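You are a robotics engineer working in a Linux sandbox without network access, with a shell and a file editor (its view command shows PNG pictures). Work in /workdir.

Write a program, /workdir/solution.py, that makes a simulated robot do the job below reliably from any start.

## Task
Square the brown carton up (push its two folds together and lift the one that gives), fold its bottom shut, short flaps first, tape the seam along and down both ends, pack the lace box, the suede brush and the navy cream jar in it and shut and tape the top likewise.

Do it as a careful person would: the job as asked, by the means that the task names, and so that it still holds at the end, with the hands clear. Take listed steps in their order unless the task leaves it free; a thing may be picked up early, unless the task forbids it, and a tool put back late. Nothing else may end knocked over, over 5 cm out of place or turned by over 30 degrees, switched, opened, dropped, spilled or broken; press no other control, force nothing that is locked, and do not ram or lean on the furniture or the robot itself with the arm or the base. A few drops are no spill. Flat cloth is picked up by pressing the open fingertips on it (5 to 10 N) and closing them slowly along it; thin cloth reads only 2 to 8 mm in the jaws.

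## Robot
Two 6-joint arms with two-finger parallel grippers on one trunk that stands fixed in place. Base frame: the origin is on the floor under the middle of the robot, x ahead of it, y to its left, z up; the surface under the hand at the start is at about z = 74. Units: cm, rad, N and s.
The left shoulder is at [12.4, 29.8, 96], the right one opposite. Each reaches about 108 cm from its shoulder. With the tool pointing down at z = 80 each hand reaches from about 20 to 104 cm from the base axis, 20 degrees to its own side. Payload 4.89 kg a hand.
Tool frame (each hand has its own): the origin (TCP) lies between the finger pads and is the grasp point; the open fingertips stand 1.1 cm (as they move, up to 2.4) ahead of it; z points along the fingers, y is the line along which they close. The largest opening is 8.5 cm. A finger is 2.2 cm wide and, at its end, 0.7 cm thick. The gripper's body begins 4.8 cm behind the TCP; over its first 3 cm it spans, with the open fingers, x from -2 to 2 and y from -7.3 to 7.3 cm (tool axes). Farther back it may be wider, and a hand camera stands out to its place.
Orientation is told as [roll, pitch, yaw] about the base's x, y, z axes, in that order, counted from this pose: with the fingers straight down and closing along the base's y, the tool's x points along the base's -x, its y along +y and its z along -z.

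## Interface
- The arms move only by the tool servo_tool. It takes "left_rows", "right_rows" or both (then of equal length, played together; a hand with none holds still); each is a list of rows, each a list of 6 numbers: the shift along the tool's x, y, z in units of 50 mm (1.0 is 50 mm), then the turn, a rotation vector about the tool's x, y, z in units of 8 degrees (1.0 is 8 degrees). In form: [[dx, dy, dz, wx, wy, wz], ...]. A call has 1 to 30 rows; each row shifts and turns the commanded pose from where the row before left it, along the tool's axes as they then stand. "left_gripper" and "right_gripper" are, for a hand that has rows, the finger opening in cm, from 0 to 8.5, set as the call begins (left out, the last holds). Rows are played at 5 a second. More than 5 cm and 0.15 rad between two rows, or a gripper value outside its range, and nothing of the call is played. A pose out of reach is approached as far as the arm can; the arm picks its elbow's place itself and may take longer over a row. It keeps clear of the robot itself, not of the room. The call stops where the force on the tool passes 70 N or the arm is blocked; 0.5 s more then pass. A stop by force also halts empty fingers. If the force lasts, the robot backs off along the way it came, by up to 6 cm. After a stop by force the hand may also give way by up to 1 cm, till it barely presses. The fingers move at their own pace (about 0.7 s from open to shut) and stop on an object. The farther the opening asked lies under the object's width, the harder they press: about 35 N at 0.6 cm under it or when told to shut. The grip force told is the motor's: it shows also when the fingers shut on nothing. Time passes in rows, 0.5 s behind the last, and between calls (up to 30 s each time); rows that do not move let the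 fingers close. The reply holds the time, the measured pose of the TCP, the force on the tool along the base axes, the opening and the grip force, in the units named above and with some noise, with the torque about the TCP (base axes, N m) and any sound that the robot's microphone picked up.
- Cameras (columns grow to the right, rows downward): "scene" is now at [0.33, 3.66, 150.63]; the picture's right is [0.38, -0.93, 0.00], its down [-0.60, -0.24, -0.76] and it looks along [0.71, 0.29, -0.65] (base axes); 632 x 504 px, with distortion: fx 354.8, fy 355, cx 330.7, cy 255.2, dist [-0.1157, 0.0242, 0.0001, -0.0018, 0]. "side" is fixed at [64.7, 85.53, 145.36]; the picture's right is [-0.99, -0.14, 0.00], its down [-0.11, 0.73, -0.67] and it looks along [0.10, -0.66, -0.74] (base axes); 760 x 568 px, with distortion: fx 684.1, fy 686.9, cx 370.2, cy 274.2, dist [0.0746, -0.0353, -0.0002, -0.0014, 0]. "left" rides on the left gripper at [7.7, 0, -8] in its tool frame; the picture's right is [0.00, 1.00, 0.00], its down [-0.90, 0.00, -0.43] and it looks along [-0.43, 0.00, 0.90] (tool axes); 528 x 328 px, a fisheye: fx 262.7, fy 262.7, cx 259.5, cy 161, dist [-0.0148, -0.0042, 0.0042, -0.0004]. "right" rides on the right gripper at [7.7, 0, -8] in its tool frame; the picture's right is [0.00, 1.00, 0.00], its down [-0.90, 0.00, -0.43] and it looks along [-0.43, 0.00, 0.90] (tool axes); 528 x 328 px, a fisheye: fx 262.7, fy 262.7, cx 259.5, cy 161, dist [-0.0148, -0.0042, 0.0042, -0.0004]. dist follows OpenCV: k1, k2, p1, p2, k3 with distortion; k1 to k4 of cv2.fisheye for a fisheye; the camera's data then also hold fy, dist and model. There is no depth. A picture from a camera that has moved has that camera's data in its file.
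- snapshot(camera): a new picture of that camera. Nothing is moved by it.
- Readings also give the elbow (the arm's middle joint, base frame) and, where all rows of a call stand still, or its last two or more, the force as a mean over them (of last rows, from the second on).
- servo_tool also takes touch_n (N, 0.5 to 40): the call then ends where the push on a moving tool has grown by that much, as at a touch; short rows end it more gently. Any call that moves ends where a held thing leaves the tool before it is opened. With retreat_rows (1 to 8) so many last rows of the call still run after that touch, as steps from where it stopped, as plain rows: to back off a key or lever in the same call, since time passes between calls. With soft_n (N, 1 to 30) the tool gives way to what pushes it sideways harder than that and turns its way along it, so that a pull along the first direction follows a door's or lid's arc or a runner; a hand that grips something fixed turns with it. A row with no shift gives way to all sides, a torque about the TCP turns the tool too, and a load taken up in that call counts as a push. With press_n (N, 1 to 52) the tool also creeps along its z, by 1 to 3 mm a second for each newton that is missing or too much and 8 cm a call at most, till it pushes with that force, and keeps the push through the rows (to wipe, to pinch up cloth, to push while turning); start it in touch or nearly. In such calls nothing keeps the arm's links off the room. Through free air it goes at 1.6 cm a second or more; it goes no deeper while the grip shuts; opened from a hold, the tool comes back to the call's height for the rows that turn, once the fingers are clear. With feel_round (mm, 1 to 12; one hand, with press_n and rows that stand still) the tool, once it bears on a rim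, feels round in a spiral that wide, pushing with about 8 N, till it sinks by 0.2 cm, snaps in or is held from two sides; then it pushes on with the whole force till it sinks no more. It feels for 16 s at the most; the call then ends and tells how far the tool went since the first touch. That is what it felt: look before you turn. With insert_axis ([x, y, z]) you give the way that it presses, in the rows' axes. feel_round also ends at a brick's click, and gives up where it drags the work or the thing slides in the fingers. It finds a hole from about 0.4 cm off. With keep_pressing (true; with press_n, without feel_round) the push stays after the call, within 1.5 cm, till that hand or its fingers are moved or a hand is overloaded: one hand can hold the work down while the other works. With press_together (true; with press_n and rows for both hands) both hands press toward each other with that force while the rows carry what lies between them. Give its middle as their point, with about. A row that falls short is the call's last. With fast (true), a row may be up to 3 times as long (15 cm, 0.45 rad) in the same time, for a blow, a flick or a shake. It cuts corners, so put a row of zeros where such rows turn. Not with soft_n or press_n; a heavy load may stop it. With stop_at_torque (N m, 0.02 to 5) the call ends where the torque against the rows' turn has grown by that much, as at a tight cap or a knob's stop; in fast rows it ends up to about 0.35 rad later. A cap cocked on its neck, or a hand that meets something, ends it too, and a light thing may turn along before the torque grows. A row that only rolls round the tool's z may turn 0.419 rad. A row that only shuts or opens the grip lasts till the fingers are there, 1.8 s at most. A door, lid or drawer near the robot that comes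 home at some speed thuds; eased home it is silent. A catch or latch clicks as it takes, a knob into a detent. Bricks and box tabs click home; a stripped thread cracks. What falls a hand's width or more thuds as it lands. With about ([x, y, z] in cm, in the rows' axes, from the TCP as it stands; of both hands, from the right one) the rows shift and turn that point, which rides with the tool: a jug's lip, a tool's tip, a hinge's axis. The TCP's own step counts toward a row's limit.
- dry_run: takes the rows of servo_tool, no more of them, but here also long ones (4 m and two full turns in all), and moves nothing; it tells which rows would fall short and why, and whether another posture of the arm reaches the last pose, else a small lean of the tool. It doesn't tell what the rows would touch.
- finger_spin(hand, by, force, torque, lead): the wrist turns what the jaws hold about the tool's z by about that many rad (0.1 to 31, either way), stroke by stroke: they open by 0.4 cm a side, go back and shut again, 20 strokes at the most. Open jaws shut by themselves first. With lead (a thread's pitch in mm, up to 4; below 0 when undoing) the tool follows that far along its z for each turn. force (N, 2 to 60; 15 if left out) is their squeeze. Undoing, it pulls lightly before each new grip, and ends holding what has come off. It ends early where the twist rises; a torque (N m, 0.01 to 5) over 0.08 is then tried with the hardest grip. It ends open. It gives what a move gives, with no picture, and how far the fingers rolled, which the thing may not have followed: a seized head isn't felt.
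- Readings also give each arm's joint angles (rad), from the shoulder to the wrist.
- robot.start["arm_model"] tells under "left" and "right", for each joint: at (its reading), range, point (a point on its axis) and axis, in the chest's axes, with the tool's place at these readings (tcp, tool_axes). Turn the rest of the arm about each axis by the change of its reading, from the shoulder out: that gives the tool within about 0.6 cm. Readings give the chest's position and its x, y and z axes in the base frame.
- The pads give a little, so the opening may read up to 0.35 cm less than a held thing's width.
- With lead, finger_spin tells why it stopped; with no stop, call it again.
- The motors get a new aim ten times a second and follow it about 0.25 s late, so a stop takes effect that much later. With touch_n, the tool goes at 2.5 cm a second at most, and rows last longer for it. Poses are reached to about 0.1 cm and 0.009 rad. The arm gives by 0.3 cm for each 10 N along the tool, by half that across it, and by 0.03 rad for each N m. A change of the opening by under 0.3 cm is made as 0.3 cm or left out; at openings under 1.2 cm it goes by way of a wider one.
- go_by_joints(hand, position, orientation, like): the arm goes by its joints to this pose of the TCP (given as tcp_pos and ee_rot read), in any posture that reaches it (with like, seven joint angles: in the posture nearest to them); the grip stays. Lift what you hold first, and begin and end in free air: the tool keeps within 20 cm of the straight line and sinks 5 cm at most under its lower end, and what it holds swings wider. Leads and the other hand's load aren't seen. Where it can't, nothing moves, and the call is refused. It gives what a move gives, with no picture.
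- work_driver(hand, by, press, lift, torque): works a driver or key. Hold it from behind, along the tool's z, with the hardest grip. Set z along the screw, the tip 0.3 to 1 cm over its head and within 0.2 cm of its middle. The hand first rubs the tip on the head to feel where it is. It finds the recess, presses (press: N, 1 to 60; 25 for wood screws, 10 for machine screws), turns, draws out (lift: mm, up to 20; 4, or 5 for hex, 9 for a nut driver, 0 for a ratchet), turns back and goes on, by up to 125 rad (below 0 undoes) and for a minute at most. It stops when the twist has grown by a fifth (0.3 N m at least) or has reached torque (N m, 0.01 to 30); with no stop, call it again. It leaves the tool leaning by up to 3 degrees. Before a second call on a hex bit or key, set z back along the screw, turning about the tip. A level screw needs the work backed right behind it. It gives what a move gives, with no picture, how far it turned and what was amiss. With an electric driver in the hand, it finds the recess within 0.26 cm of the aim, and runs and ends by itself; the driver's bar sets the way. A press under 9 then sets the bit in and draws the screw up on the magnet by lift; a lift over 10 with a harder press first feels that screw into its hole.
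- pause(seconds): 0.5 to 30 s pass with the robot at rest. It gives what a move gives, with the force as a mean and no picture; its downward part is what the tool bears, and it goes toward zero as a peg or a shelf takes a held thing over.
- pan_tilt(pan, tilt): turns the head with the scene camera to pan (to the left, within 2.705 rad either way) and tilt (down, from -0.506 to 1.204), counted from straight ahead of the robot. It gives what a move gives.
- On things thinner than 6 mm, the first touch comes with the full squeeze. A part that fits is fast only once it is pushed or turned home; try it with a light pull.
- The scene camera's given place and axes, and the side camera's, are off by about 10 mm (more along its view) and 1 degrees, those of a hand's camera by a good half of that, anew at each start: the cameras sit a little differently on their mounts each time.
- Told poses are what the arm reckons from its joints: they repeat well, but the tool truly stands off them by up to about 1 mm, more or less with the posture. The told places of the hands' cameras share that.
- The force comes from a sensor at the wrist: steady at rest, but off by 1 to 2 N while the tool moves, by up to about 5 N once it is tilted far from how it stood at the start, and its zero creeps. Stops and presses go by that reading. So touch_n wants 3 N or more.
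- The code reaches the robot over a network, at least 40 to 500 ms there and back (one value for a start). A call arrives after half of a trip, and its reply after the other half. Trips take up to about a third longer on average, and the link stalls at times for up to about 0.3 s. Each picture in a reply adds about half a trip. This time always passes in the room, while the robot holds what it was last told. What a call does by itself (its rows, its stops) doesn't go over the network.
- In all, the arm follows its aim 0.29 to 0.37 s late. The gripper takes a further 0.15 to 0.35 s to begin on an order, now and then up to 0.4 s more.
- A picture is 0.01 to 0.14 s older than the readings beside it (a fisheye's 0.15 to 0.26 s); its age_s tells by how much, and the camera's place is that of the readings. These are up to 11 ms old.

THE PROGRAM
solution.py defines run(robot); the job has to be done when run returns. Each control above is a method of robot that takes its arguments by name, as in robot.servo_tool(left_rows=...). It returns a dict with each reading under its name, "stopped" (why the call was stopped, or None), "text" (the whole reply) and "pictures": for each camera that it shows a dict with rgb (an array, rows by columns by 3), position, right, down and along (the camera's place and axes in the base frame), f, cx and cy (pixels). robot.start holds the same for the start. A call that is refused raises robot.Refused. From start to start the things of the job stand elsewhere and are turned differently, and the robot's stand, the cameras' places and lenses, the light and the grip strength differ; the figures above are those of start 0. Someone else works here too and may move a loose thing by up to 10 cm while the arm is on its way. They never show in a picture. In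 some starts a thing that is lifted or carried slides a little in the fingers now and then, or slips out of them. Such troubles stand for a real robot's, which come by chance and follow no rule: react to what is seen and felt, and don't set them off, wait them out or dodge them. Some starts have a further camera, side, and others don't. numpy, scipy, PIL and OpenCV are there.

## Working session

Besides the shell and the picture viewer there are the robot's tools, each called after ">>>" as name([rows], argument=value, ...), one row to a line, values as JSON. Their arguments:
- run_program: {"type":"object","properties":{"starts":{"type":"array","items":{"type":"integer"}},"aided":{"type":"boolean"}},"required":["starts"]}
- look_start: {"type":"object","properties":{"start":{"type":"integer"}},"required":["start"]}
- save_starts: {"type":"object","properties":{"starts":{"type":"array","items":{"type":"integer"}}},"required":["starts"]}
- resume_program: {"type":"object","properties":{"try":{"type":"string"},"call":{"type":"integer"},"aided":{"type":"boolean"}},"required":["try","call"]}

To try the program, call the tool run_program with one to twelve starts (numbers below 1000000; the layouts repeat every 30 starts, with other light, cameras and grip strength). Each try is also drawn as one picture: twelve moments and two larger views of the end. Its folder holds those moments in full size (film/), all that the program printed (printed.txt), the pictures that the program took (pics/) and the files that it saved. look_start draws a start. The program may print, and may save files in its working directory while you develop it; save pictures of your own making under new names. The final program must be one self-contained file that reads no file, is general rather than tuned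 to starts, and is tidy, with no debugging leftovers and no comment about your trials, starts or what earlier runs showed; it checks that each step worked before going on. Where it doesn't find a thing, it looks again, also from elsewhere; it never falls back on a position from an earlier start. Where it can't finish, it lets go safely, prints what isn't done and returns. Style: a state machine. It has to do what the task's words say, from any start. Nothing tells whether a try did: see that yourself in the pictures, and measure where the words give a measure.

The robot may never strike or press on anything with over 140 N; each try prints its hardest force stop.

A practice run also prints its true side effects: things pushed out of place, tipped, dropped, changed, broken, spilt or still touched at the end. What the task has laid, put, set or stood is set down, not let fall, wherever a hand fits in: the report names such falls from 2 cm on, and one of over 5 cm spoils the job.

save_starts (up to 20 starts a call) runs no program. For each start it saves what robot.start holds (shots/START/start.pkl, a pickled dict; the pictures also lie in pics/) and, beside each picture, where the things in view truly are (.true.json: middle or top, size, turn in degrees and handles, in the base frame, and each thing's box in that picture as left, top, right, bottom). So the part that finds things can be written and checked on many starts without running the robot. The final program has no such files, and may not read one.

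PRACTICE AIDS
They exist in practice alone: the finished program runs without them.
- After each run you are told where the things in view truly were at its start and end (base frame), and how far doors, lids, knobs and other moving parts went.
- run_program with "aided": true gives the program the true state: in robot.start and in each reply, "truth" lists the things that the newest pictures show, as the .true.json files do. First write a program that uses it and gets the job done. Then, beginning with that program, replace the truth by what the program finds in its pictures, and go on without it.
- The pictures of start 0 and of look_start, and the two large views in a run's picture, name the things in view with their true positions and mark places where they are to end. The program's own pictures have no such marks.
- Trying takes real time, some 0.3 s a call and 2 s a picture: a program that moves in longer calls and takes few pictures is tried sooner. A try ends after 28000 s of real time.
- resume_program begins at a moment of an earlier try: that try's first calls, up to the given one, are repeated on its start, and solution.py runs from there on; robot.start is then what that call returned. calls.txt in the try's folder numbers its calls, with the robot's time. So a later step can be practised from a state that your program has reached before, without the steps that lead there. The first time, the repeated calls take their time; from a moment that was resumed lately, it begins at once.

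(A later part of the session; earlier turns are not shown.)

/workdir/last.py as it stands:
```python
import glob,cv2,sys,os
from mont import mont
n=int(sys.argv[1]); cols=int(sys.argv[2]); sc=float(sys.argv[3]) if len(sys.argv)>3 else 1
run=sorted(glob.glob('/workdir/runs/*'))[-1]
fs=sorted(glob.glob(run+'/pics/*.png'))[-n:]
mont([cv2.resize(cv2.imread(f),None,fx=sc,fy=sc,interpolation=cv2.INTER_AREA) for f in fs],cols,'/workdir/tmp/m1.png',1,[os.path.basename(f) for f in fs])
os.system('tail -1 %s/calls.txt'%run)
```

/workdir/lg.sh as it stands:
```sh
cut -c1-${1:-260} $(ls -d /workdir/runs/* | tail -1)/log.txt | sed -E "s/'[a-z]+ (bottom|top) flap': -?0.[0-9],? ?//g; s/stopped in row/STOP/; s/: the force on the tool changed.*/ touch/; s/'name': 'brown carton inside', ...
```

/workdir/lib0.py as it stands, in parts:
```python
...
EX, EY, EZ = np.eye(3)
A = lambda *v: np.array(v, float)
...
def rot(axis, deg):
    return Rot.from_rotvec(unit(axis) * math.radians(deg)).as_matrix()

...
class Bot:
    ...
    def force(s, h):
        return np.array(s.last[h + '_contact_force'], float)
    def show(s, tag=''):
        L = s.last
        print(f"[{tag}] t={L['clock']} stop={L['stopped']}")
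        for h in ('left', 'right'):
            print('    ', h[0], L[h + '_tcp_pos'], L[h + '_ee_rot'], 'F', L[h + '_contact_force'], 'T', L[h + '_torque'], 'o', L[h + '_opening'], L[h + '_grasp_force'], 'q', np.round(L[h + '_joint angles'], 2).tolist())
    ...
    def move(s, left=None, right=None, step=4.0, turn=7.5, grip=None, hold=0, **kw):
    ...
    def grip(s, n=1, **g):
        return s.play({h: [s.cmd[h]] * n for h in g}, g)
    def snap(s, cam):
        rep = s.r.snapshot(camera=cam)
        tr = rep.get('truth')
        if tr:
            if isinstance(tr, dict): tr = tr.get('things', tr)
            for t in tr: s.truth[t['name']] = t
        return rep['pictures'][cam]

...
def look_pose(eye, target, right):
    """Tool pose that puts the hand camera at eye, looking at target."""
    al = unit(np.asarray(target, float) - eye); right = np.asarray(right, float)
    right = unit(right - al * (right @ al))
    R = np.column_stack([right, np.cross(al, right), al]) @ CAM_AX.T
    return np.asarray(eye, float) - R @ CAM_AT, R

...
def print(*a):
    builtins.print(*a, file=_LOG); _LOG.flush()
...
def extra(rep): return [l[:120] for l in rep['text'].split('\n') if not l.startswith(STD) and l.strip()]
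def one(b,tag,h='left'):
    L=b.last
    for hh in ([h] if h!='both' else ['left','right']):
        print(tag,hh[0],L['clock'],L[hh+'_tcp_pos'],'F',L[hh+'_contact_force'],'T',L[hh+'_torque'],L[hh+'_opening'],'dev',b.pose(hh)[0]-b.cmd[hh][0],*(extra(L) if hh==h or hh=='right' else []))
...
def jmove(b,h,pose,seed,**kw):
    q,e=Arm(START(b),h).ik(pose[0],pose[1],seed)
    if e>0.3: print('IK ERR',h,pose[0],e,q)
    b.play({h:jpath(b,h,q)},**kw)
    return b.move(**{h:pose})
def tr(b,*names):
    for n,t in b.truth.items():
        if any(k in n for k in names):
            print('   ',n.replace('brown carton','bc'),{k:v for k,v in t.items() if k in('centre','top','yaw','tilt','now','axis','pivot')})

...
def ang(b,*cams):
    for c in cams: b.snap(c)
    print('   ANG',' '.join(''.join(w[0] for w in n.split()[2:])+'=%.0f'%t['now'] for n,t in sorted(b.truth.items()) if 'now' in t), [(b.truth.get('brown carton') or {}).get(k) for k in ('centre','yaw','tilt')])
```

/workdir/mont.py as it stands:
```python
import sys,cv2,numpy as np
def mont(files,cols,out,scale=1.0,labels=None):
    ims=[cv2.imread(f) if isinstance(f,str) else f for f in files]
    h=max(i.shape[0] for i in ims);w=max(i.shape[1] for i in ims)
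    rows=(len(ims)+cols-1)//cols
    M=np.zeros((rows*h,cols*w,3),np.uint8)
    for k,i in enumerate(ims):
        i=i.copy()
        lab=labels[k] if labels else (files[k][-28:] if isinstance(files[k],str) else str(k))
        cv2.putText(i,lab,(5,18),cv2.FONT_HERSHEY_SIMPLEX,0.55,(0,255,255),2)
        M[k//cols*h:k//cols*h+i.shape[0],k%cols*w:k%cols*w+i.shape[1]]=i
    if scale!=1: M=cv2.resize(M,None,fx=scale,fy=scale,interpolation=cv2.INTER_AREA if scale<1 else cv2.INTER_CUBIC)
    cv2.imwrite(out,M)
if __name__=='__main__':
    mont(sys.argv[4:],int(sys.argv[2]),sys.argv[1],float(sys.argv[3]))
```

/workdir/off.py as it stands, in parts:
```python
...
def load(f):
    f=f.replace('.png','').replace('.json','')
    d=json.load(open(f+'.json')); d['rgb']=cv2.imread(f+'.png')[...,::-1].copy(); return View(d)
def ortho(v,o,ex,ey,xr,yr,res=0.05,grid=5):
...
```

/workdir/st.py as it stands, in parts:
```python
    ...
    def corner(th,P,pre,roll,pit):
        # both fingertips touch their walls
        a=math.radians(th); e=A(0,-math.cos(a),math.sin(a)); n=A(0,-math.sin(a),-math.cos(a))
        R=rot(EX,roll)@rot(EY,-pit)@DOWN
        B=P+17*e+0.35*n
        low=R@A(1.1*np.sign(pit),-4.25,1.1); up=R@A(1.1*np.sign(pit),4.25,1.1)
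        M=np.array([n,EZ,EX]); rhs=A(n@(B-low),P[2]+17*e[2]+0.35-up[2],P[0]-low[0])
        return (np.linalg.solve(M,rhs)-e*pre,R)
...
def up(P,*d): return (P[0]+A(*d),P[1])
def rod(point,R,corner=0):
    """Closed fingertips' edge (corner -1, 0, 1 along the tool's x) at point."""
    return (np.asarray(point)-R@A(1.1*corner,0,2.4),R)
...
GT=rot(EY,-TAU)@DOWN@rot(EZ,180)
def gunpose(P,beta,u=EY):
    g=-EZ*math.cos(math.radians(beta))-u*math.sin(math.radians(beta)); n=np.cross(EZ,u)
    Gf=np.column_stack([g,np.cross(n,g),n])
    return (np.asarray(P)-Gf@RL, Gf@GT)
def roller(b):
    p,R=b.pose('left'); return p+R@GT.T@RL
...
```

View /workdir/tmp/m1.png

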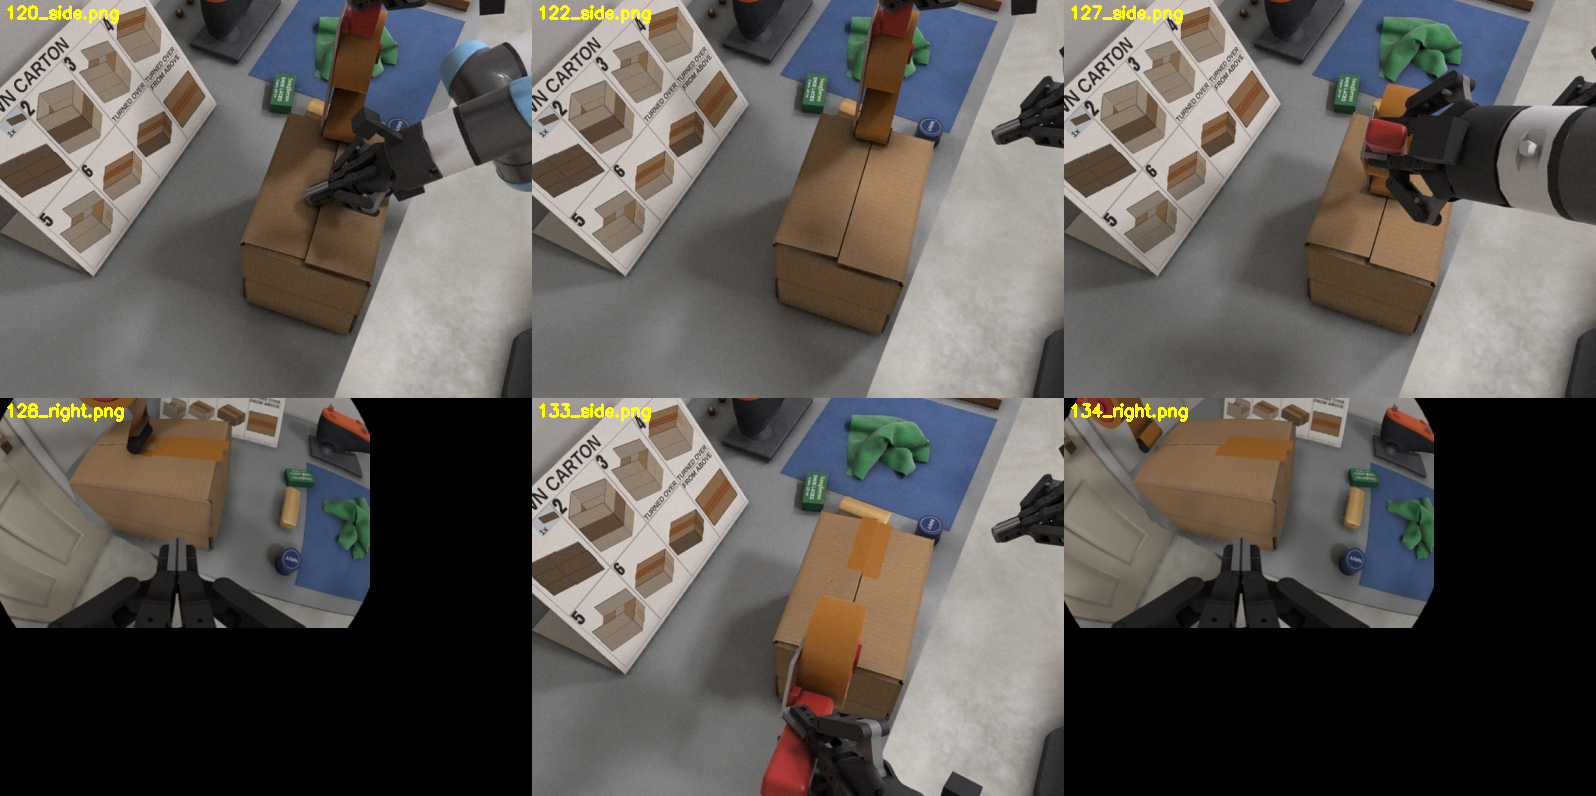

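```bash
cd /workdir
cat > e7.py <<'E'
def run(robot):
    b = Bot(robot); b.cmd['right']=up(b.cmd['right'],0,0,-0.7)
    c=A(75.3,28.2,92.9); u=rot(EZ,9)@EY; v=np.cross(u,EZ)
    P=lambda s,z,x=0: c+u*s+EZ*z+v*x
    def go(*pts,step=1,**kw):
        b.move(left=[gunpose(P(s,z),be,u) for s,z,be in pts],step=step,turn=3,hold=3,**kw); r=roller(b)-c; F=b.force('left')
        print(pts[-1],'roller %.2f %.2f'%(r@u,r[2]),'F %.1f %.1f %.1f'%(F@u,F[2],F@v),'T',b.last['left_torque'],'RF',b.force('right'),*extra(b.last))
    go((-12.7,-5.5,-30)); go((-12.7,0,-30))
    go((-12.8,1.2,-25),(-12.2,2.1,-15),(-11.3,2.1,0),(-11,0.8,5)); go((-10,0.8,5))
    Hd=b.cmd['right'][1]
    b.move(right=[up(b.cmd['right'],-1,-0.5,1.8),rod(P(0,1,-5.5),Hd,-1),rod(P(0,-0.8,-5.5),Hd,-1)],step=2); ang(b,'side')
    go((-5,0.8,20)); go((0,0.8,30)); go((5,0.7,40)); go((11,0.6,50)); ang(b,'side')
    go((12.3,0.6,55)); go((12.7,0.3,60)); go((12.8,-0.5,65)); go((12.8,-2.5,65)); go((12.8,-5.5,65)); ang(b,'side','right')
    for be in (55,45,38,32,26): go((13.0,-5.5,be))
    ang(b,'side')
    go((15,-5.5,26)); go((18,-5.5,26)); go((24,-3,26)); go((30,10,26));ang(b,'side','right')
    tr(b,'tape','inside')
E
cat lib0.py kin.py cam.py st.py e7.py > solution.py
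```

```text
(no output)
```

>>> resume_program(try="017_start3", call=72, aided=true)

```text
start 3: the program ran to its end; ended at 228 s after 30 calls; force stops 0; side effects: carton front bottom is still touched; tape gun is still touched; picture: runs/020_start3/film.png
truly, at the start (base frame, cm): brown carton middle [82.3, 36.0, 74.2], turned -90.0 degrees; lace box middle [94.8, -1.2, 75.4], turned 107.0 degrees; brown carton inside top [77.9, 36.0, 82.8], turned -90.0 degrees; suede brush middle [83.3, 1.3, 76.0], turned -2.0 degrees; navy cream jar middle [70.8, -0.4, 76.1], turned 89.0 degrees; brown carton left bottom flap middle [73.3, 39.5, 74.9], turned to 0.0 degrees (shut 90.0, open 0.0); brown carton front bottom flap middle [72.9, 36.0, 74.2], turned to 0.0 degrees (shut 90.0, open 0.0); brown carton left wall middle [82.3, 39.5, 74.9], turned to 2.0 degrees (shut 90.0, open 0.0); brown carton back bottom flap middle [72.9, 19.0, 75.2], turned to 0.0 degrees (shut 90.0, open 0.0); brown carton right bottom flap middle [73.3, 15.5, 74.5], turned to -0.0 degrees (shut 90.0, open 0.0); red tape gun middle [87.2, 57.4, 76.9], turned 10.0 degrees; brown carton left top flap middle [91.3, 39.5, 74.9], turned to 0.0 degrees (shut 90.0, open 0.0); brown carton back wall middle [82.3, 19.0, 75.2], turned to 178.0 degrees (shut 90.0, open 0.0)
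truly, at the end (base frame, cm): brown carton middle [66.6, 27.3, 87.6], turned -81.0 degrees; lace box middle [94.8, -1.2, 75.4], turned 107.0 degrees; brown carton inside top [75.2, 28.6, 92.1], turned -81.0 degrees; suede brush middle [83.3, 1.3, 76.0], turned -2.0 degrees; navy cream jar middle [70.8, -0.4, 76.1], turned 89.0 degrees; brown carton front bottom flap middle [70.9, 28.0, 92.7], turned to 90.3 degrees (shut 90.0, open 0.0); brown carton right bottom flap middle [76.5, 20.5, 92.3], turned to 90.0 degrees (shut 90.0, open 0.0); brown carton left bottom flap middle [73.9, 36.0, 92.3], turned to 90.0 degrees (shut 90.0, open 0.0); brown carton back bottom flap middle [79.6, 28.6, 92.7], turned to 90.0 degrees (shut 90.0, open 0.0); red tape gun middle [68.2, 58.8, 116.9], turned -108.0 degrees; brown carton right wall middle [77.0, 16.2, 87.6], turned to 87.8 degrees (shut 90.0, open 0.0); brown carton left wall middle [73.4, 40.3, 87.6], turned to 87.8 degrees (shut 90.0, open 0.0); brown carton front top flap middle [66.7, 27.3, 78.3], turned to 1.8 degrees (shut 90.0, open 0.0); brown carton back wall middle [83.8, 29.3, 87.6], turned to 92.2 degrees (shut 90.0, open 0.0); brown carton right top flap middle [77.0, 16.2, 78.6], turned to -0.0 degrees (shut 90.0, open 0.0); brown carton left top flap middle [73.4, 40.3, 78.6], turned to 0.0 degrees (shut 90.0, open 0.0)
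truly, parts that move: brown carton left bottom flap turns from 90 (shut) to 0 (open) degrees: 0 at the start, 0 to 90 on the way, 90 at the end; brown carton front bottom flap turns from 90 (shut) to 0 (open) degrees: 0 at the start, 0 to 90.3 on the way, 90.3 at the end; brown carton left wall turns from 90 (shut) to 0 (open) degrees: 2 at the start, 2 to 87.8 on the way, 87.8 at the end; brown carton back bottom flap turns from 90 (shut) to 0 (open) degrees: 0 at the start, 0 to 90.3 on the way, 90 at the end; brown carton right bottom flap turns from 90 (shut) to 0 (open) degrees: -0 at the start, -0 to 90.2 on the way, 90 at the end; brown carton left top flap turns from 90 (shut) to 0 (open) degrees: 0 at the start, 0 to 0 on the way, 0 at the end; brown carton back wall turns from 90 (shut) to 0 (open) degrees: 178 at the start, 92.2 to 178 on the way, 92.2 at the end; brown carton right wall turns from 90 (shut) to 0 (open) degrees: 87.8 at the start, 87.8 to 87.8 on the way, 87.8 at the end
```

```bash
cd /workdir; sh lg.sh 220; python3 last.py 6 3 0.7
```

```text
(-12.7, -5.5, -30) roller -13.49 -5.83 F -9.2 -3.2 -0.6 T [-0.99, -0.19, 0.15] RF [-4.7  0.9 13. ]
(-12.7, 0, -30) roller -13.38 -0.23 F -8.9 -2.6 -2.0 T [-0.79, -0.15, 0.22] RF [-4.4  1.1 13.1] heard: rip
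(-11, 0.8, 5) roller -10.80 1.07 F -1.8 1.9 0.0 T [0.38, -0.17, 0.17] RF [-4.7  0.8 12.7] heard: rip
(-10, 0.8, 5) roller -10.02 1.07 F -2.6 3.5 -0.6 T [0.17, -0.1, 0.16] RF [-4.5  0.9 12.8]
   ANG bbf=90 btf=-0 bw=92 fbf=90 ftf=2 lbf=90 ltf=0 lw=88 rbf=90 rtf=-0 rw=88 [[66.6, 27.3, 87.6], -81.0, 90]
(-5, 0.8, 20) roller -5.12 1.06 F -2.5 2.2 -1.0 T [-0.12, -0.13, 0.18] RF [-4.4  0.1 13.4] heard: rip, rip
(0, 0.8, 30) roller -0.10 1.07 F -2.5 1.4 -1.6 T [-0.19, -0.18, 0.22] RF [-4.5  0.3 13.1] heard: rip
(5, 0.7, 40) roller 4.85 1.08 F -2.4 0.7 -1.6 T [-0.28, -0.2, 0.23] RF [-4.4  0.1 13.6] heard: rip, rip
(11, 0.6, 50) roller 10.73 1.08 F -2.5 0.8 -1.7 T [-0.56, -0.31, 0.27] RF [-4.6  0.2 13.4] heard: rip, rip
   ANG bbf=90 btf=-0 bw=92 fbf=90 ftf=2 lbf=90 ltf=0 lw=88 rbf=90 rtf=-0 rw=88 [[66.6, 27.3, 87.6], -81.0, 90]
(12.3, 0.6, 55) roller 12.04 1.07 F -1.3 1.2 -1.7 T [-0.68, -0.37, 0.35] RF [-4.6  0.3 13.3]
(12.7, 0.3, 60) roller 12.45 1.01 F -0.3 2.0 -1.8 T [-0.81, -0.34, 0.36] RF [-4.6  0.  13.4]
(12.8, -0.5, 65) roller 12.64 0.79 F 5.9 8.0 -1.5 T [-1.54, -0.55, 0.46] RF [-4.7 -0.4 13. ]
(12.8, -2.5, 65) roller 12.06 -0.46 F -0.6 8.2 -1.8 T [-2.36, -0.79, 0.52] RF [-5.7 -0.3 13. ]
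(12.8, -5.5, 65) roller 11.95 -3.37 F -1.3 8.5 -0.8 T [-2.63, -0.66, 0.75] RF [-5.8 -0.1 12.8]
   ANG bbf=90 btf=-0 bw=92 fbf=90 ftf=2 lbf=90 ltf=0 lw=88 rbf=90 rtf=-0 rw=88 [[66.5, 27.3, 87.6], -81.0, 90]
(13.0, -5.5, 55) roller 11.97 -3.66 F 0.0 9.5 -1.3 T [-2.49, -0.53, 0.44] RF [-5.3 -0.2 13.3]
(13.0, -5.5, 45) roller 11.73 -3.77 F 0.7 11.0 -0.8 T [-2.41, -0.33, 0.24] RF [-5.4 -0.1 13.1]
(13.0, -5.5, 38) roller 11.56 -3.84 F 0.7 12.2 -0.6 T [-2.39, -0.26, 0.25] RF [-5.3  0.1 13. ]
(13.0, -5.5, 32) roller 11.53 -4.00 F 0.7 13.8 0.3 T [-2.45, -0.21, 0.34] RF [-5.5 -0.1 13.1]
(13.0, -5.5, 26) roller 11.65 -4.24 F -0.2 13.0 0.3 T [-2.21, -0.11, 0.44] RF [-6.  -0.5 13. ]
   ANG bbf=90 btf=-1 bw=92 fbf=90 ftf=2 lbf=90 ltf=0 lw=88 rbf=90 rtf=-0 rw=88 [[66.5, 27.3, 87.6], -81.0, 90]
(15, -5.5, 26) roller 13.99 -4.83 F -2.9 5.3 -0.5 T [-1.3, 0.06, 0.43] RF [-5.7 -0.4 13.1] heard: snap
(18, -5.5, 26) roller 16.70 -4.82 F -6.4 4.2 -0.9 T [-1.61, 0.07, 0.59] RF [-5.4 -0.3 13.3]
(24, -3, 26) roller 23.96 -2.94 F -1.4 -4.5 -1.3 T [0.42, -0.21, 0.15] RF [-4.6 -0.6 13.8]
(30, 10, 26) roller 29.92 9.90 F -0.6 -4.5 -1.2 T [0.36, -0.21, 0.08] RF [-4.8 -0.8 13.6]
   ANG bbf=90 btf=-1 bw=92 fbf=90 ftf=2 lbf=90 ltf=0 lw=88 rbf=90 rtf=-0 rw=88 [[66.6, 27.3, 87.6], -81.0, 90]
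    bc inside {'top': [75.2, 28.6, 92.1], 'yaw': -81.0}
    red tape gun {'centre': [68.2, 58.8, 116.9], 'yaw': -108.0, 'tilt': 79}
102 227.3 s snapshot
```

View /workdir/tmp/m1.png

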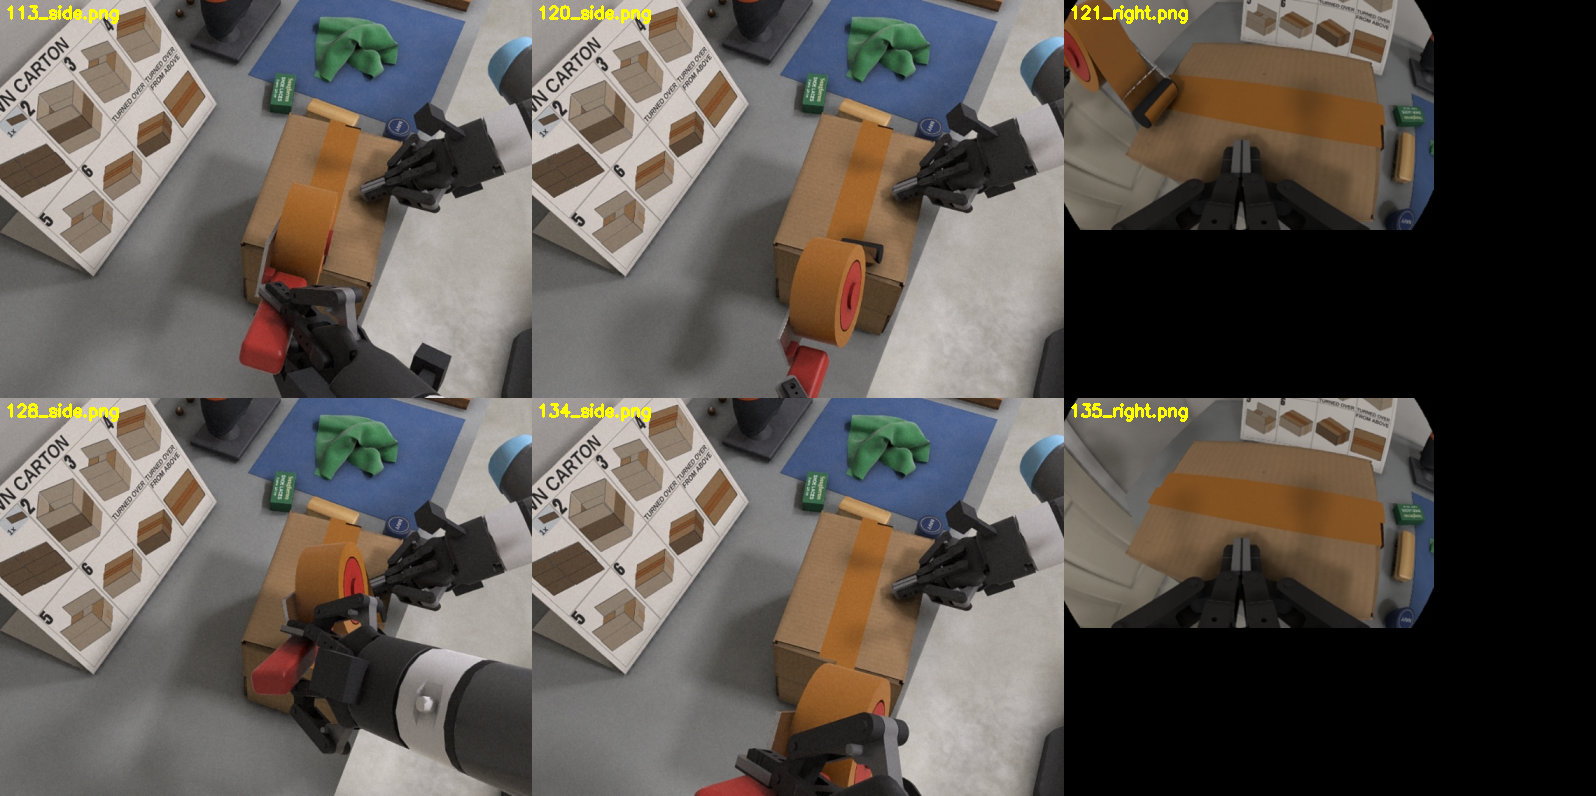

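```bash
cd /workdir
cat > e7.py <<'E'
def run(robot):
    b = Bot(robot); b.cmd['right']=up(b.cmd['right'],0,0,-0.7)
    c=A(75.3,28.2,92.9); u=rot(EZ,9)@EY; v=np.cross(u,EZ)
    P=lambda s,z,x=0: c+u*s+EZ*z+v*x
    def gp(s,z,be,fs=0,fz=0):
        f=u*fs+EZ*fz; g=-EZ*math.cos(math.radians(be))-u*math.sin(math.radians(be))
        return gunpose(P(s,z)+0.04*f+0.12*(f-g*(f@g)),be,u)
    def go(*pts,step=1,**kw):
        b.move(left=[gp(*p) for p in pts],step=step,turn=3,hold=3,**kw); r=roller(b)-c; F=b.force('left')
        print(pts[-1],'roller %.2f %.2f'%(r@u,r[2]),'F %.1f %.1f %.1f'%(F@u,F[2],F@v),'T',b.last['left_torque'],'RF',b.force('right'),*extra(b.last))
    go((-13.5,-5.5,-30,5,0)); go((-13.5,0,-30,5,0))
    go((-13.2,1.2,-25,2,0),(-12.4,2.0,-15),(-11.3,2.0,0),(-11,1.1,5,0,-6))
    Hd=b.cmd['right'][1]
    b.move(right=[up(b.cmd['right'],-1,-0.5,1.8),rod(P(0,1,-5.5),Hd,-1),rod(P(0,-0.8,-5.5),Hd,-1)],step=2)
    go((-4,1.1,25,0,-6),(11.3,1.1,55,0,-6),step=1.5)
    go((12.2,1.1,55,0,-2),(13.2,0.9,55),(13.7,0.1,55),(13.7,-0.6,55))
    for fs in (0,-3,-6): go((13.4,-0.6,55,fs,0))
    go((13.4,-5.5,55,-6,0)); ang(b,'side')
    for be in (48,42,36,30,24): go((13.4,-5.5,be,-5,0))
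    ang(b,'side')
    go((15,-5.5,26)); go((18,-5.5,26)); go((24,-3,26)); go((30,25,26),step=3);ang(b,'side')
    tr(b,'tape','inside')
E
cat lib0.py kin.py cam.py st.py e7.py > solution.py
```

```text
(no output)
```

>>> resume_program(try="017_start3", call=72, aided=true)

```text
start 3: the program ran to its end; ended at 216 s after 23 calls; force stops 0; side effects: carton front bottom is still touched; tape gun is still touched; picture: runs/021_start3/film.png
truly, at the start (base frame, cm): brown carton middle [82.3, 36.0, 74.2], turned -90.0 degrees; lace box middle [94.8, -1.2, 75.4], turned 107.0 degrees; brown carton inside top [77.9, 36.0, 82.8], turned -90.0 degrees; suede brush middle [83.3, 1.3, 76.0], turned -2.0 degrees; navy cream jar middle [70.8, -0.4, 76.1], turned 89.0 degrees; brown carton left bottom flap middle [73.3, 39.5, 74.9], turned to 0.0 degrees (shut 90.0, open 0.0); brown carton front bottom flap middle [72.9, 36.0, 74.2], turned to 0.0 degrees (shut 90.0, open 0.0); brown carton left wall middle [82.3, 39.5, 74.9], turned to 2.0 degrees (shut 90.0, open 0.0); brown carton back bottom flap middle [72.9, 19.0, 75.2], turned to 0.0 degrees (shut 90.0, open 0.0); brown carton right bottom flap middle [73.3, 15.5, 74.5], turned to -0.0 degrees (shut 90.0, open 0.0); red tape gun middle [87.2, 57.4, 76.9], turned 10.0 degrees; brown carton left top flap middle [91.3, 39.5, 74.9], turned to 0.0 degrees (shut 90.0, open 0.0); brown carton back wall middle [82.3, 19.0, 75.2], turned to 178.0 degrees (shut 90.0, open 0.0)
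truly, at the end (base frame, cm): brown carton middle [66.7, 27.1, 87.6], turned -82.0 degrees; lace box middle [94.8, -1.2, 75.4], turned 107.0 degrees; brown carton inside top [75.3, 28.4, 92.1], turned -82.0 degrees; suede brush middle [83.3, 1.3, 76.0], turned -2.0 degrees; navy cream jar middle [70.8, -0.4, 76.1], turned 89.0 degrees; brown carton front bottom flap middle [71.0, 27.8, 92.7], turned to 90.3 degrees (shut 90.0, open 0.0); brown carton right bottom flap middle [76.6, 20.3, 92.3], turned to 90.0 degrees (shut 90.0, open 0.0); red tape gun middle [70.2, 59.6, 132.9], turned -82.0 degrees; brown carton left bottom flap middle [74.1, 35.8, 92.3], turned to 90.0 degrees (shut 90.0, open 0.0); brown carton back bottom flap middle [79.7, 28.4, 92.7], turned to 90.0 degrees (shut 90.0, open 0.0); brown carton right wall middle [77.1, 16.0, 87.6], turned to 87.7 degrees (shut 90.0, open 0.0); brown carton left wall middle [73.6, 40.1, 87.6], turned to 87.7 degrees (shut 90.0, open 0.0); brown carton front top flap middle [66.8, 27.2, 78.3], turned to 1.3 degrees (shut 90.0, open 0.0); brown carton back wall middle [84.0, 29.0, 87.6], turned to 92.3 degrees (shut 90.0, open 0.0); brown carton right top flap middle [77.1, 16.0, 78.7], turned to -0.0 degrees (shut 90.0, open 0.0); brown carton left top flap middle [73.6, 40.1, 78.6], turned to 0.0 degrees (shut 90.0, open 0.0)
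truly, parts that move: brown carton left bottom flap turns from 90 (shut) to 0 (open) degrees: 0 at the start, 0 to 90 on the way, 90 at the end; brown carton front bottom flap turns from 90 (shut) to 0 (open) degrees: 0 at the start, 0 to 90.3 on the way, 90.3 at the end; brown carton left wall turns from 90 (shut) to 0 (open) degrees: 2 at the start, 2 to 87.8 on the way, 87.7 at the end; brown carton back bottom flap turns from 90 (shut) to 0 (open) degrees: 0 at the start, 0 to 90.3 on the way, 90 at the end; brown carton right bottom flap turns from 90 (shut) to 0 (open) degrees: -0 at the start, -0 to 90 on the way, 90 at the end; brown carton left top flap turns from 90 (shut) to 0 (open) degrees: 0 at the start, 0 to 0 on the way, 0 at the end; brown carton back wall turns from 90 (shut) to 0 (open) degrees: 178 at the start, 92.2 to 178 on the way, 92.3 at the end; brown carton right wall turns from 90 (shut) to 0 (open) degrees: 87.8 at the start, 87.7 to 87.8 on the way, 87.7 at the end
```

```bash
cd /workdir; sh lg.sh 220; python3 last.py 3 3 0.7
```

```text
(-13.5, -5.5, -30, 5, 0) roller -13.55 -5.49 F -8.2 -3.5 -1.2 T [-0.83, -0.13, 0.21] RF [-4.6  0.3 13.1]
(-13.5, 0, -30, 5, 0) roller -13.01 0.34 F -5.9 -2.2 -2.0 T [-0.23, -0.05, 0.27] RF [-4.3  0.1 13.2] heard: rip
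(-11, 1.1, 5, 0, -6) roller -10.80 1.06 F -2.1 2.2 -0.5 T [0.35, 0.02, 0.19] RF [-4.8 -0.2 12.9] heard: rip
(11.3, 1.1, 55, 0, -6) roller 11.25 1.01 F -2.6 1.4 -1.8 T [-0.78, -0.41, 0.26] RF [-4.3 -0.4 13.4]
(13.7, -0.6, 55) roller 13.72 -0.51 F -1.8 -5.3 -1.4 T [0.46, -0.1, 0.26] RF [-4.5 -0.5 13.3]
(13.4, -0.6, 55, 0, 0) roller 13.60 -0.66 F 0.1 -5.5 -1.6 T [0.63, -0.15, 0.25] RF [-4.4 -0.7 13.6]
(13.4, -0.6, 55, -3, 0) roller 13.54 -0.65 F 1.8 -4.9 -1.5 T [0.96, -0.09, 0.28] RF [-4.5 -1.  13.4]
(13.4, -0.6, 55, -6, 0) roller 13.48 -0.62 F 3.5 -5.3 -1.1 T [1.14, -0.14, 0.24] RF [-4.5 -1.  13.6] heard: rip
(13.4, -5.5, 55, -6, 0) roller 13.49 -5.50 F 4.4 -4.8 -1.3 T [1.26, -0.07, 0.23] RF [-4.4 -1.2 13.6] heard: rip
   ANG bbf=90 btf=-0 bw=92 fbf=90 ftf=2 lbf=90 ltf=0 lw=88 rbf=90 rtf=-0 rw=88 [[66.6, 27.3, 87.6], -81.0, 90]
(13.4, -5.5, 48, -5, 0) roller 13.42 -5.47 F 2.6 -6.2 -1.3 T [1.11, -0.11, 0.14] RF [-4.5 -1.1 13.6]
(13.4, -5.5, 42, -5, 0) roller 13.49 -5.45 F 4.6 -5.1 -1.2 T [1.26, -0.05, 0.01] RF [-4.2 -1.4 13.6] heard: snap
(13.4, -5.5, 36, -5, 0) roller 13.68 -5.39 F 6.8 -3.2 -0.5 T [1.49, 0.05, -0.04] RF [-4.4 -2.1 13.9]
(13.4, -5.5, 30, -5, 0) roller 13.90 -5.15 F 10.1 1.3 -0.3 T [1.56, 0.21, -0.17] RF [-4.6 -3.7 13.3]
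(13.4, -5.5, 24, -5, 0) roller 14.21 -4.86 F 13.6 7.3 0.1 T [1.91, 0.14, 0.02] RF [-4.4 -5.  13.3]
   ANG bbf=90 btf=-0 bw=92 fbf=90 ftf=2 lbf=90 ltf=0 lw=88 rbf=90 rtf=-0 rw=88 [[66.7, 27.1, 87.6], -82.0, 90]
(15, -5.5, 26) roller 14.90 -5.35 F -1.3 -4.5 -1.3 T [0.39, -0.1, 0.16] RF [-4.3 -4.7 13.6]
(18, -5.5, 26) roller 17.88 -5.35 F -1.6 -4.6 -0.9 T [0.4, -0.07, 0.18] RF [-4.2 -4.5 13.5]
(24, -3, 26) roller 23.89 -2.95 F -1.6 -4.3 -1.0 T [0.4, -0.03, 0.14] RF [-4.2 -4.1 13.7]
(30, 25, 26) roller 29.94 25.10 F -1.2 -4.9 -1.2 T [0.37, -0.12, 0.13] RF [-4.  -4.  13.8]
   ANG bbf=90 btf=-0 bw=92 fbf=90 ftf=1 lbf=90 ltf=0 lw=88 rbf=90 rtf=-0 rw=88 [[66.7, 27.1, 87.6], -82.0, 90]
    bc inside {'top': [75.3, 28.4, 92.1], 'yaw': -82.0}
    red tape gun {'centre': [70.2, 59.6, 132.9], 'yaw': -82.0, 'tilt': 90}
95 215.2 s snapshot
```

View /workdir/tmp/m1.png

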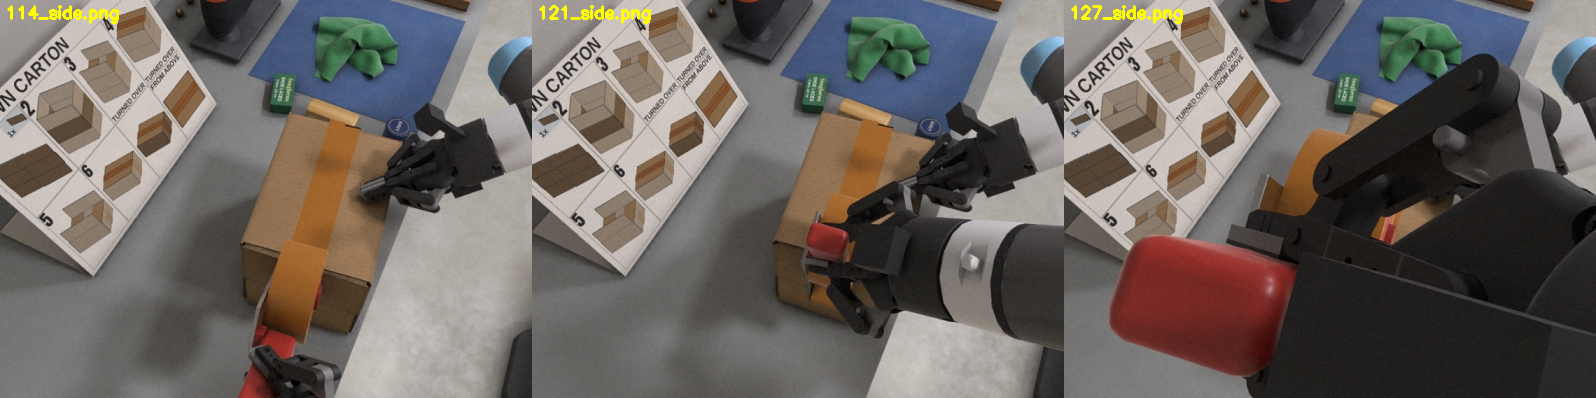

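```bash
cd /workdir
cat >> st.py <<'E'
def put_gun(b,c,yaw):
    G=rot(EZ,yaw); hp=c+G@A(GX,-1.8,0); R=G@GT
    jmove(b,'left',(hp+A(-3,5,30),R),A(-.3,.5,1.8,3,1.7,2.7))
    b.move(left=[(hp+A(0,0,8),R),(hp+A(0,0,1.5),R)],step=3)
    b.move(left=(hp+A(0,0,0.1),R),step=0.5,hold=2); one(b,'gun down')
    b.grip(left=6); b.move(left=[(hp-R[:,2]*4+A(0,0,3),R),(hp+A(-8,0,22),R)],step=3)
E
cat > e8.py <<'E'
def run(robot):
    b = Bot(robot)
    b.move(right=[up(b.cmd['right'],0,0,3),up(b.cmd['right'],-12,-22,8)])
    put_gun(b,A(83.9,57.3,76.9),14); b.snap('side'); tr(b,'tape')
    c=A(75.3,28.2,92.9)
    jmove(b,'left',look_pose(c+A(-4,30,14),c+A(0,12,-3),-EX),A(-.3,.5,1.8,1.5,1.,1.3),grip={'left':8.5}); b.show('l'); b.snap('left')
    jmove(b,'right',look_pose(c+A(-6,-30,14),c+A(0,-12,-3),EX),A(.6,.5,1.8,1.5,2.,-1.3),grip={'right':8.5}); b.show('r'); b.snap('right'); b.snap('side'); b.snap('scene')
E
cat lib0.py kin.py cam.py st.py e8.py > solution.py
```

```text
(no output)
```

>>> resume_program(try="021_start3", call=95, aided=true)

```text
start 3: the program ran to its end; ended at 250 s after 16 calls; force stops 0; side effects: none; picture: runs/022_start3/film.png
truly, at the start (base frame, cm): brown carton middle [82.3, 36.0, 74.2], turned -90.0 degrees; lace box middle [94.8, -1.2, 75.4], turned 107.0 degrees; brown carton inside top [77.9, 36.0, 82.8], turned -90.0 degrees; suede brush middle [83.3, 1.3, 76.0], turned -2.0 degrees; navy cream jar middle [70.8, -0.4, 76.1], turned 89.0 degrees; brown carton left bottom flap middle [73.3, 39.5, 74.9], turned to 0.0 degrees (shut 90.0, open 0.0); brown carton front bottom flap middle [72.9, 36.0, 74.2], turned to 0.0 degrees (shut 90.0, open 0.0); brown carton left wall middle [82.3, 39.5, 74.9], turned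 to 2.0 degrees (shut 90.0, open 0.0); brown carton back bottom flap middle [72.9, 19.0, 75.2], turned to 0.0 degrees (shut 90.0, open 0.0); brown carton right bottom flap middle [73.3, 15.5, 74.5], turned to -0.0 degrees (shut 90.0, open 0.0); red tape gun middle [87.2, 57.4, 76.9], turned 10.0 degrees; brown carton left top flap middle [91.3, 39.5, 74.9], turned to 0.0 degrees (shut 90.0, open 0.0); brown carton back wall middle [82.3, 19.0, 75.2], turned to 178.0 degrees (shut 90.0, open 0.0)
truly, at the end (base frame, cm): brown carton middle [66.7, 27.2, 87.6], turned -82.0 degrees; lace box middle [94.8, -1.2, 75.4], turned 107.0 degrees; brown carton inside top [75.2, 28.4, 92.1], turned -82.0 degrees; suede brush middle [83.3, 1.3, 76.0], turned -2.0 degrees; navy cream jar middle [70.8, -0.4, 76.1], turned 89.0 degrees; brown carton right wall middle [77.1, 16.0, 87.6], turned to 87.7 degrees (shut 90.0, open 0.0); brown carton left wall middle [73.6, 40.1, 87.6], turned to 87.7 degrees (shut 90.0, open 0.0); brown carton right bottom flap middle [76.6, 20.3, 92.3], turned to 90.0 degrees (shut 90.0, open 0.0); brown carton left bottom flap middle [74.0, 35.8, 92.3], turned to 90.0 degrees (shut 90.0, open 0.0); brown carton right top flap middle [77.0, 16.0, 78.7], turned to -0.0 degrees (shut 90.0, open 0.0); brown carton left top flap middle [73.6, 40.1, 78.7], turned to 0.0 degrees (shut 90.0, open 0.0); brown carton front bottom flap middle [70.9, 27.8, 92.7], turned to 90.3 degrees (shut 90.0, open 0.0); red tape gun middle [83.8, 57.5, 76.9], turned 14.0 degrees; brown carton back bottom flap middle [79.7, 28.4, 92.7], turned to 90.0 degrees (shut 90.0, open 0.0); brown carton back wall middle [83.9, 29.0, 87.6], turned to 92.3 degrees (shut 90.0, open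 0.0); brown carton front top flap middle [66.8, 27.2, 78.3], turned to 1.5 degrees (shut 90.0, open 0.0)
truly, parts that move: brown carton left bottom flap turns from 90 (shut) to 0 (open) degrees: 0 at the start, 0 to 90 on the way, 90 at the end; brown carton front bottom flap turns from 90 (shut) to 0 (open) degrees: 0 at the start, 0 to 90.3 on the way, 90.3 at the end; brown carton left wall turns from 90 (shut) to 0 (open) degrees: 2 at the start, 2 to 87.8 on the way, 87.7 at the end; brown carton back bottom flap turns from 90 (shut) to 0 (open) degrees: 0 at the start, 0 to 90.3 on the way, 90 at the end; brown carton right bottom flap turns from 90 (shut) to 0 (open) degrees: -0 at the start, -0 to 90 on the way, 90 at the end; brown carton left top flap turns from 90 (shut) to 0 (open) degrees: 0 at the start, 0 to 0 on the way, 0 at the end; brown carton back wall turns from 90 (shut) to 0 (open) degrees: 178 at the start, 92.2 to 178 on the way, 92.3 at the end; brown carton right wall turns from 90 (shut) to 0 (open) degrees: 87.8 at the start, 87.7 to 87.8 on the way, 87.7 at the end
```

```bash
cd /workdir; sh lg.sh 220; python3 last.py 4 2 1
```

```text
gun down l 230.7 [75.97, 53.75, 77.04] F [-0.4, -2.2, -2.0] T [-0.02, 0.44, 0.18] 2.2 dev [-0.12  0.25  0.04]
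    red tape gun {'centre': [83.8, 57.5, 76.9], 'yaw': 14.0, 'tilt': 0}
[l] t=243.5 stop=None
     l [72.93, 53.17, 97.29] [-0.34, 1.243, 1.365] F [-2.9, 0.1, -3.0] T [-0.33, -0.17, 0.33] o 8.53 0.0 q [-0.68, 0.74, 0.0, 1.2, 0.93, 0.6, 0.37]
     r [56.99, 4.55, 102.64] [-0.258, 0.972, -2.932] F [-4.7, -0.4, 1.6] T [0.06, -0.11, -0.32] o 0.0 27.9 q [0.56, 0.36, 0.0, 2.02, 3.37, 1.6, -2.95]
IK ERR right [71.78  3.24 97.32] 26.686103819753455 [ 0.15  0.8   1.6   3.29  0.47 -3.05]
SHORT ['right hand out of reach, approached as far as the arm can: row 1 (row 1: joint 6 at its end (1 is at the shoulder); short by 0.2 cm and 0.087 rad)']
[r] t=248.0 stop=None
     l [72.93, 53.23, 97.26] [-0.34, 1.243, 1.365] F [-3.4, -0.4, -2.8] T [-0.28, -0.18, 0.41] o 8.53 0.1 q [-0.68, 0.75, 0.0, 1.19, 0.93, 0.6, 0.37]
     r [71.91, 3.68, 96.68] [-1.131, 0.847, -3.039] F [-2.6, -2.3, -0.8] T [0.26, 0.0, -0.33] o 8.5 0.0 q [0.16, 0.82, 0.0, 1.59, 3.33, 0.48, -3.07]
111 249.9 s snapshot
```

View /workdir/tmp/m1.png

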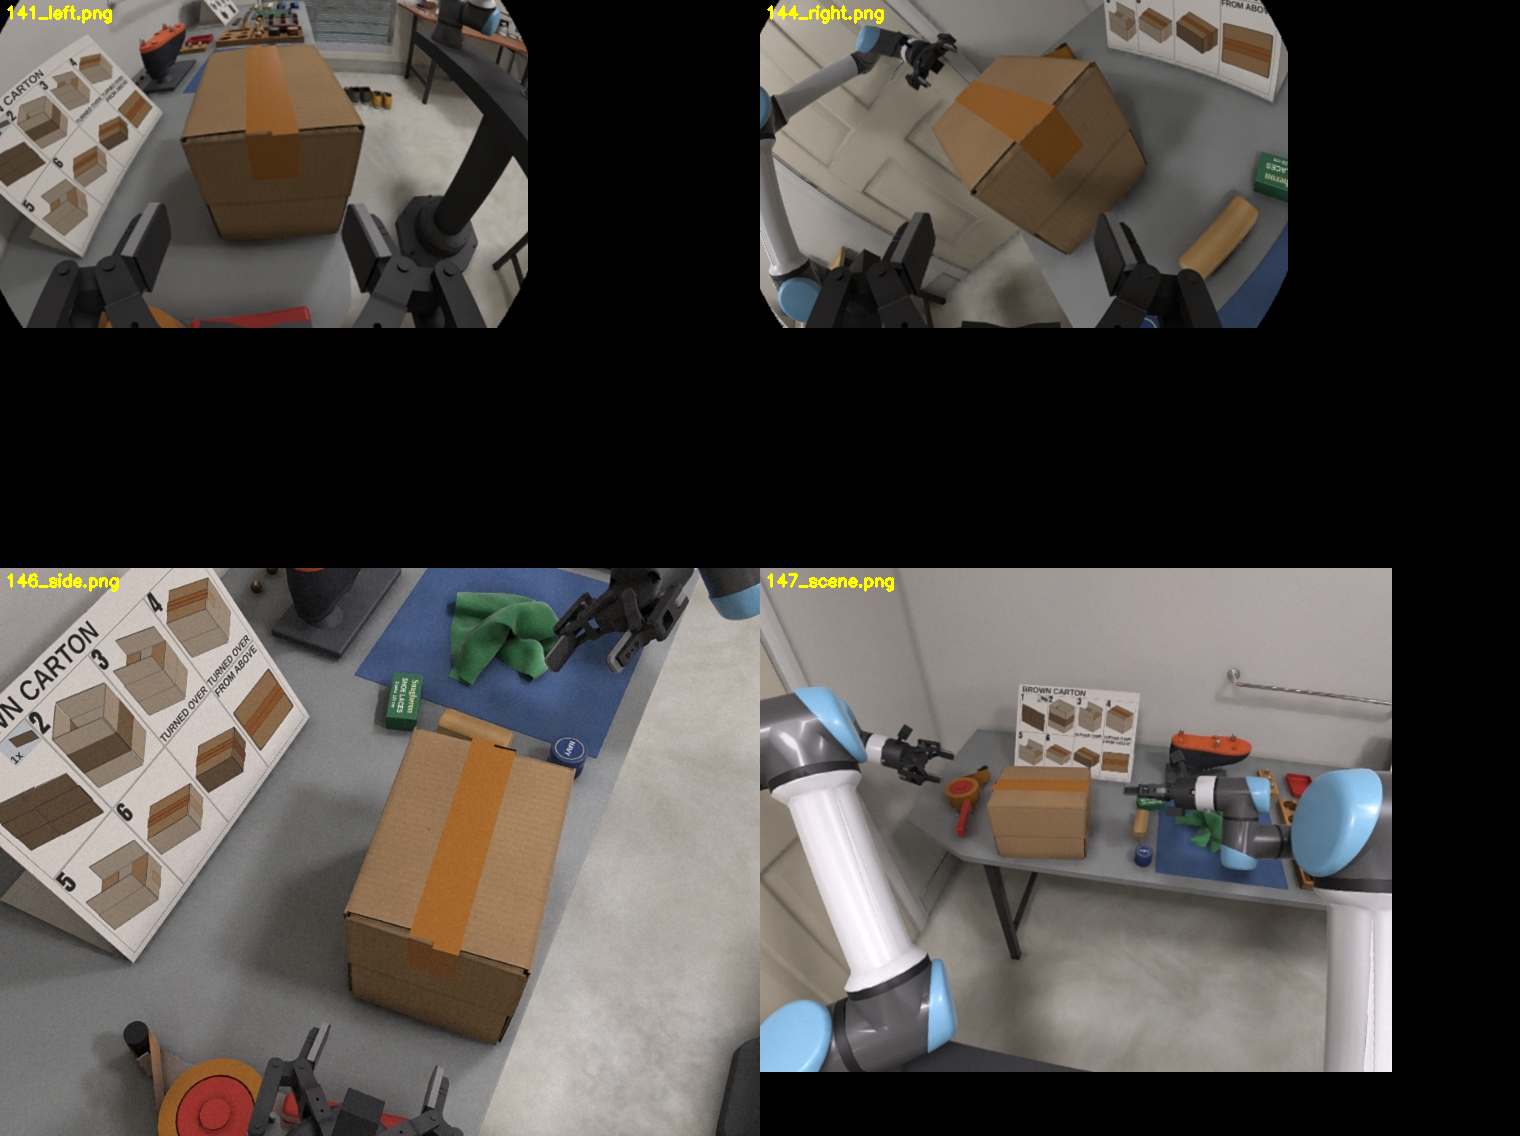

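```bash
cd /workdir
cat > truth.py <<'E'
import json,glob,numpy as np
def truth(k):
    T={}
    for f in glob.glob(f'/workdir/shots/{k}/pics/*.true.json'):
        d=json.load(open(f))
        for t in (d if isinstance(d,list) else d['things']): T[t['name']]=t
    return T
def flat(T):
    t=T['brown carton']; a=np.radians(t['yaw']+90)
    return np.array(t['centre'][:2])-8.5*np.array([-np.sin(a),np.cos(a)]),t['yaw']+90
if __name__=='__main__':
  for k in range(30):
    T=truth(k); c,a=flat(T); s='%2d C(%4.1f,%4.1f)%4.0f'%(k,*c,a)
    for n in ('red tape gun','navy cream jar','suede brush','lace box'):
        t=T.get(n); s+=' |%s'%n.split()[-1][:2]+('(%5.1f,%4.1f)%4.0f'%(*t['centre'][:2],t['yaw']) if t else ' '*16)
    print(s,'side' if glob.glob(f'/workdir/shots/{k}/pics/*side.png') else '')
E
python3 truth.py; python3 - <<'E'
exec(open('/workdir/off.py').read())
ims=[]
for k in range(0,30,2):
    v=load(f'/workdir/shots/{k}/pics/000_scene')
    ims.append(ortho(v,A(0,0,74),-EY,EX,(-85,25),(48,122),0.29,grid=10))
mont(ims,4,'/workdir/tmp/m1.png',1,[str(k) for k in range(0,30,2)])
E
```

```text
 0 C(79.7,29.2) -18 |gu                 |ja( 65.3, 7.6) 144 |br( 81.3, 3.4)  -2 |bo( 95.2,12.1)  95 side
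 1 C(82.3,27.5)   0 |gu                 |ja( 72.3, 1.3) -90 |br( 83.8, 0.2) -24 |bo( 98.7,-0.7)  54 side
 2 C(84.4,28.1)  -8 |gu                 |ja( 75.1, 4.9)  -8 |br( 87.3,-2.8) 102 |bo( 97.9,-2.3) -88 side
 3 C(82.3,27.5)   0 |gu( 87.2,57.4)  10 |ja( 70.8,-0.4)  89 |br( 83.3, 1.3)  -2 |bo( 94.8,-1.2) 107 sideTraceback (most recent call last):
  File "/workdir/truth.py", line 13, in <module>
    T=truth(k); c,a=flat(T); s='%2d C(%4.1f,%4.1f)%4.0f'%(k,*c,a)
                    ~~~~^^^
  File "/workdir/truth.py", line 9, in flat
    t=T['brown carton']; a=np.radians(t['yaw']+90)
      ~^^^^^^^^^^^^^^^^
KeyError: 'brown carton'
```

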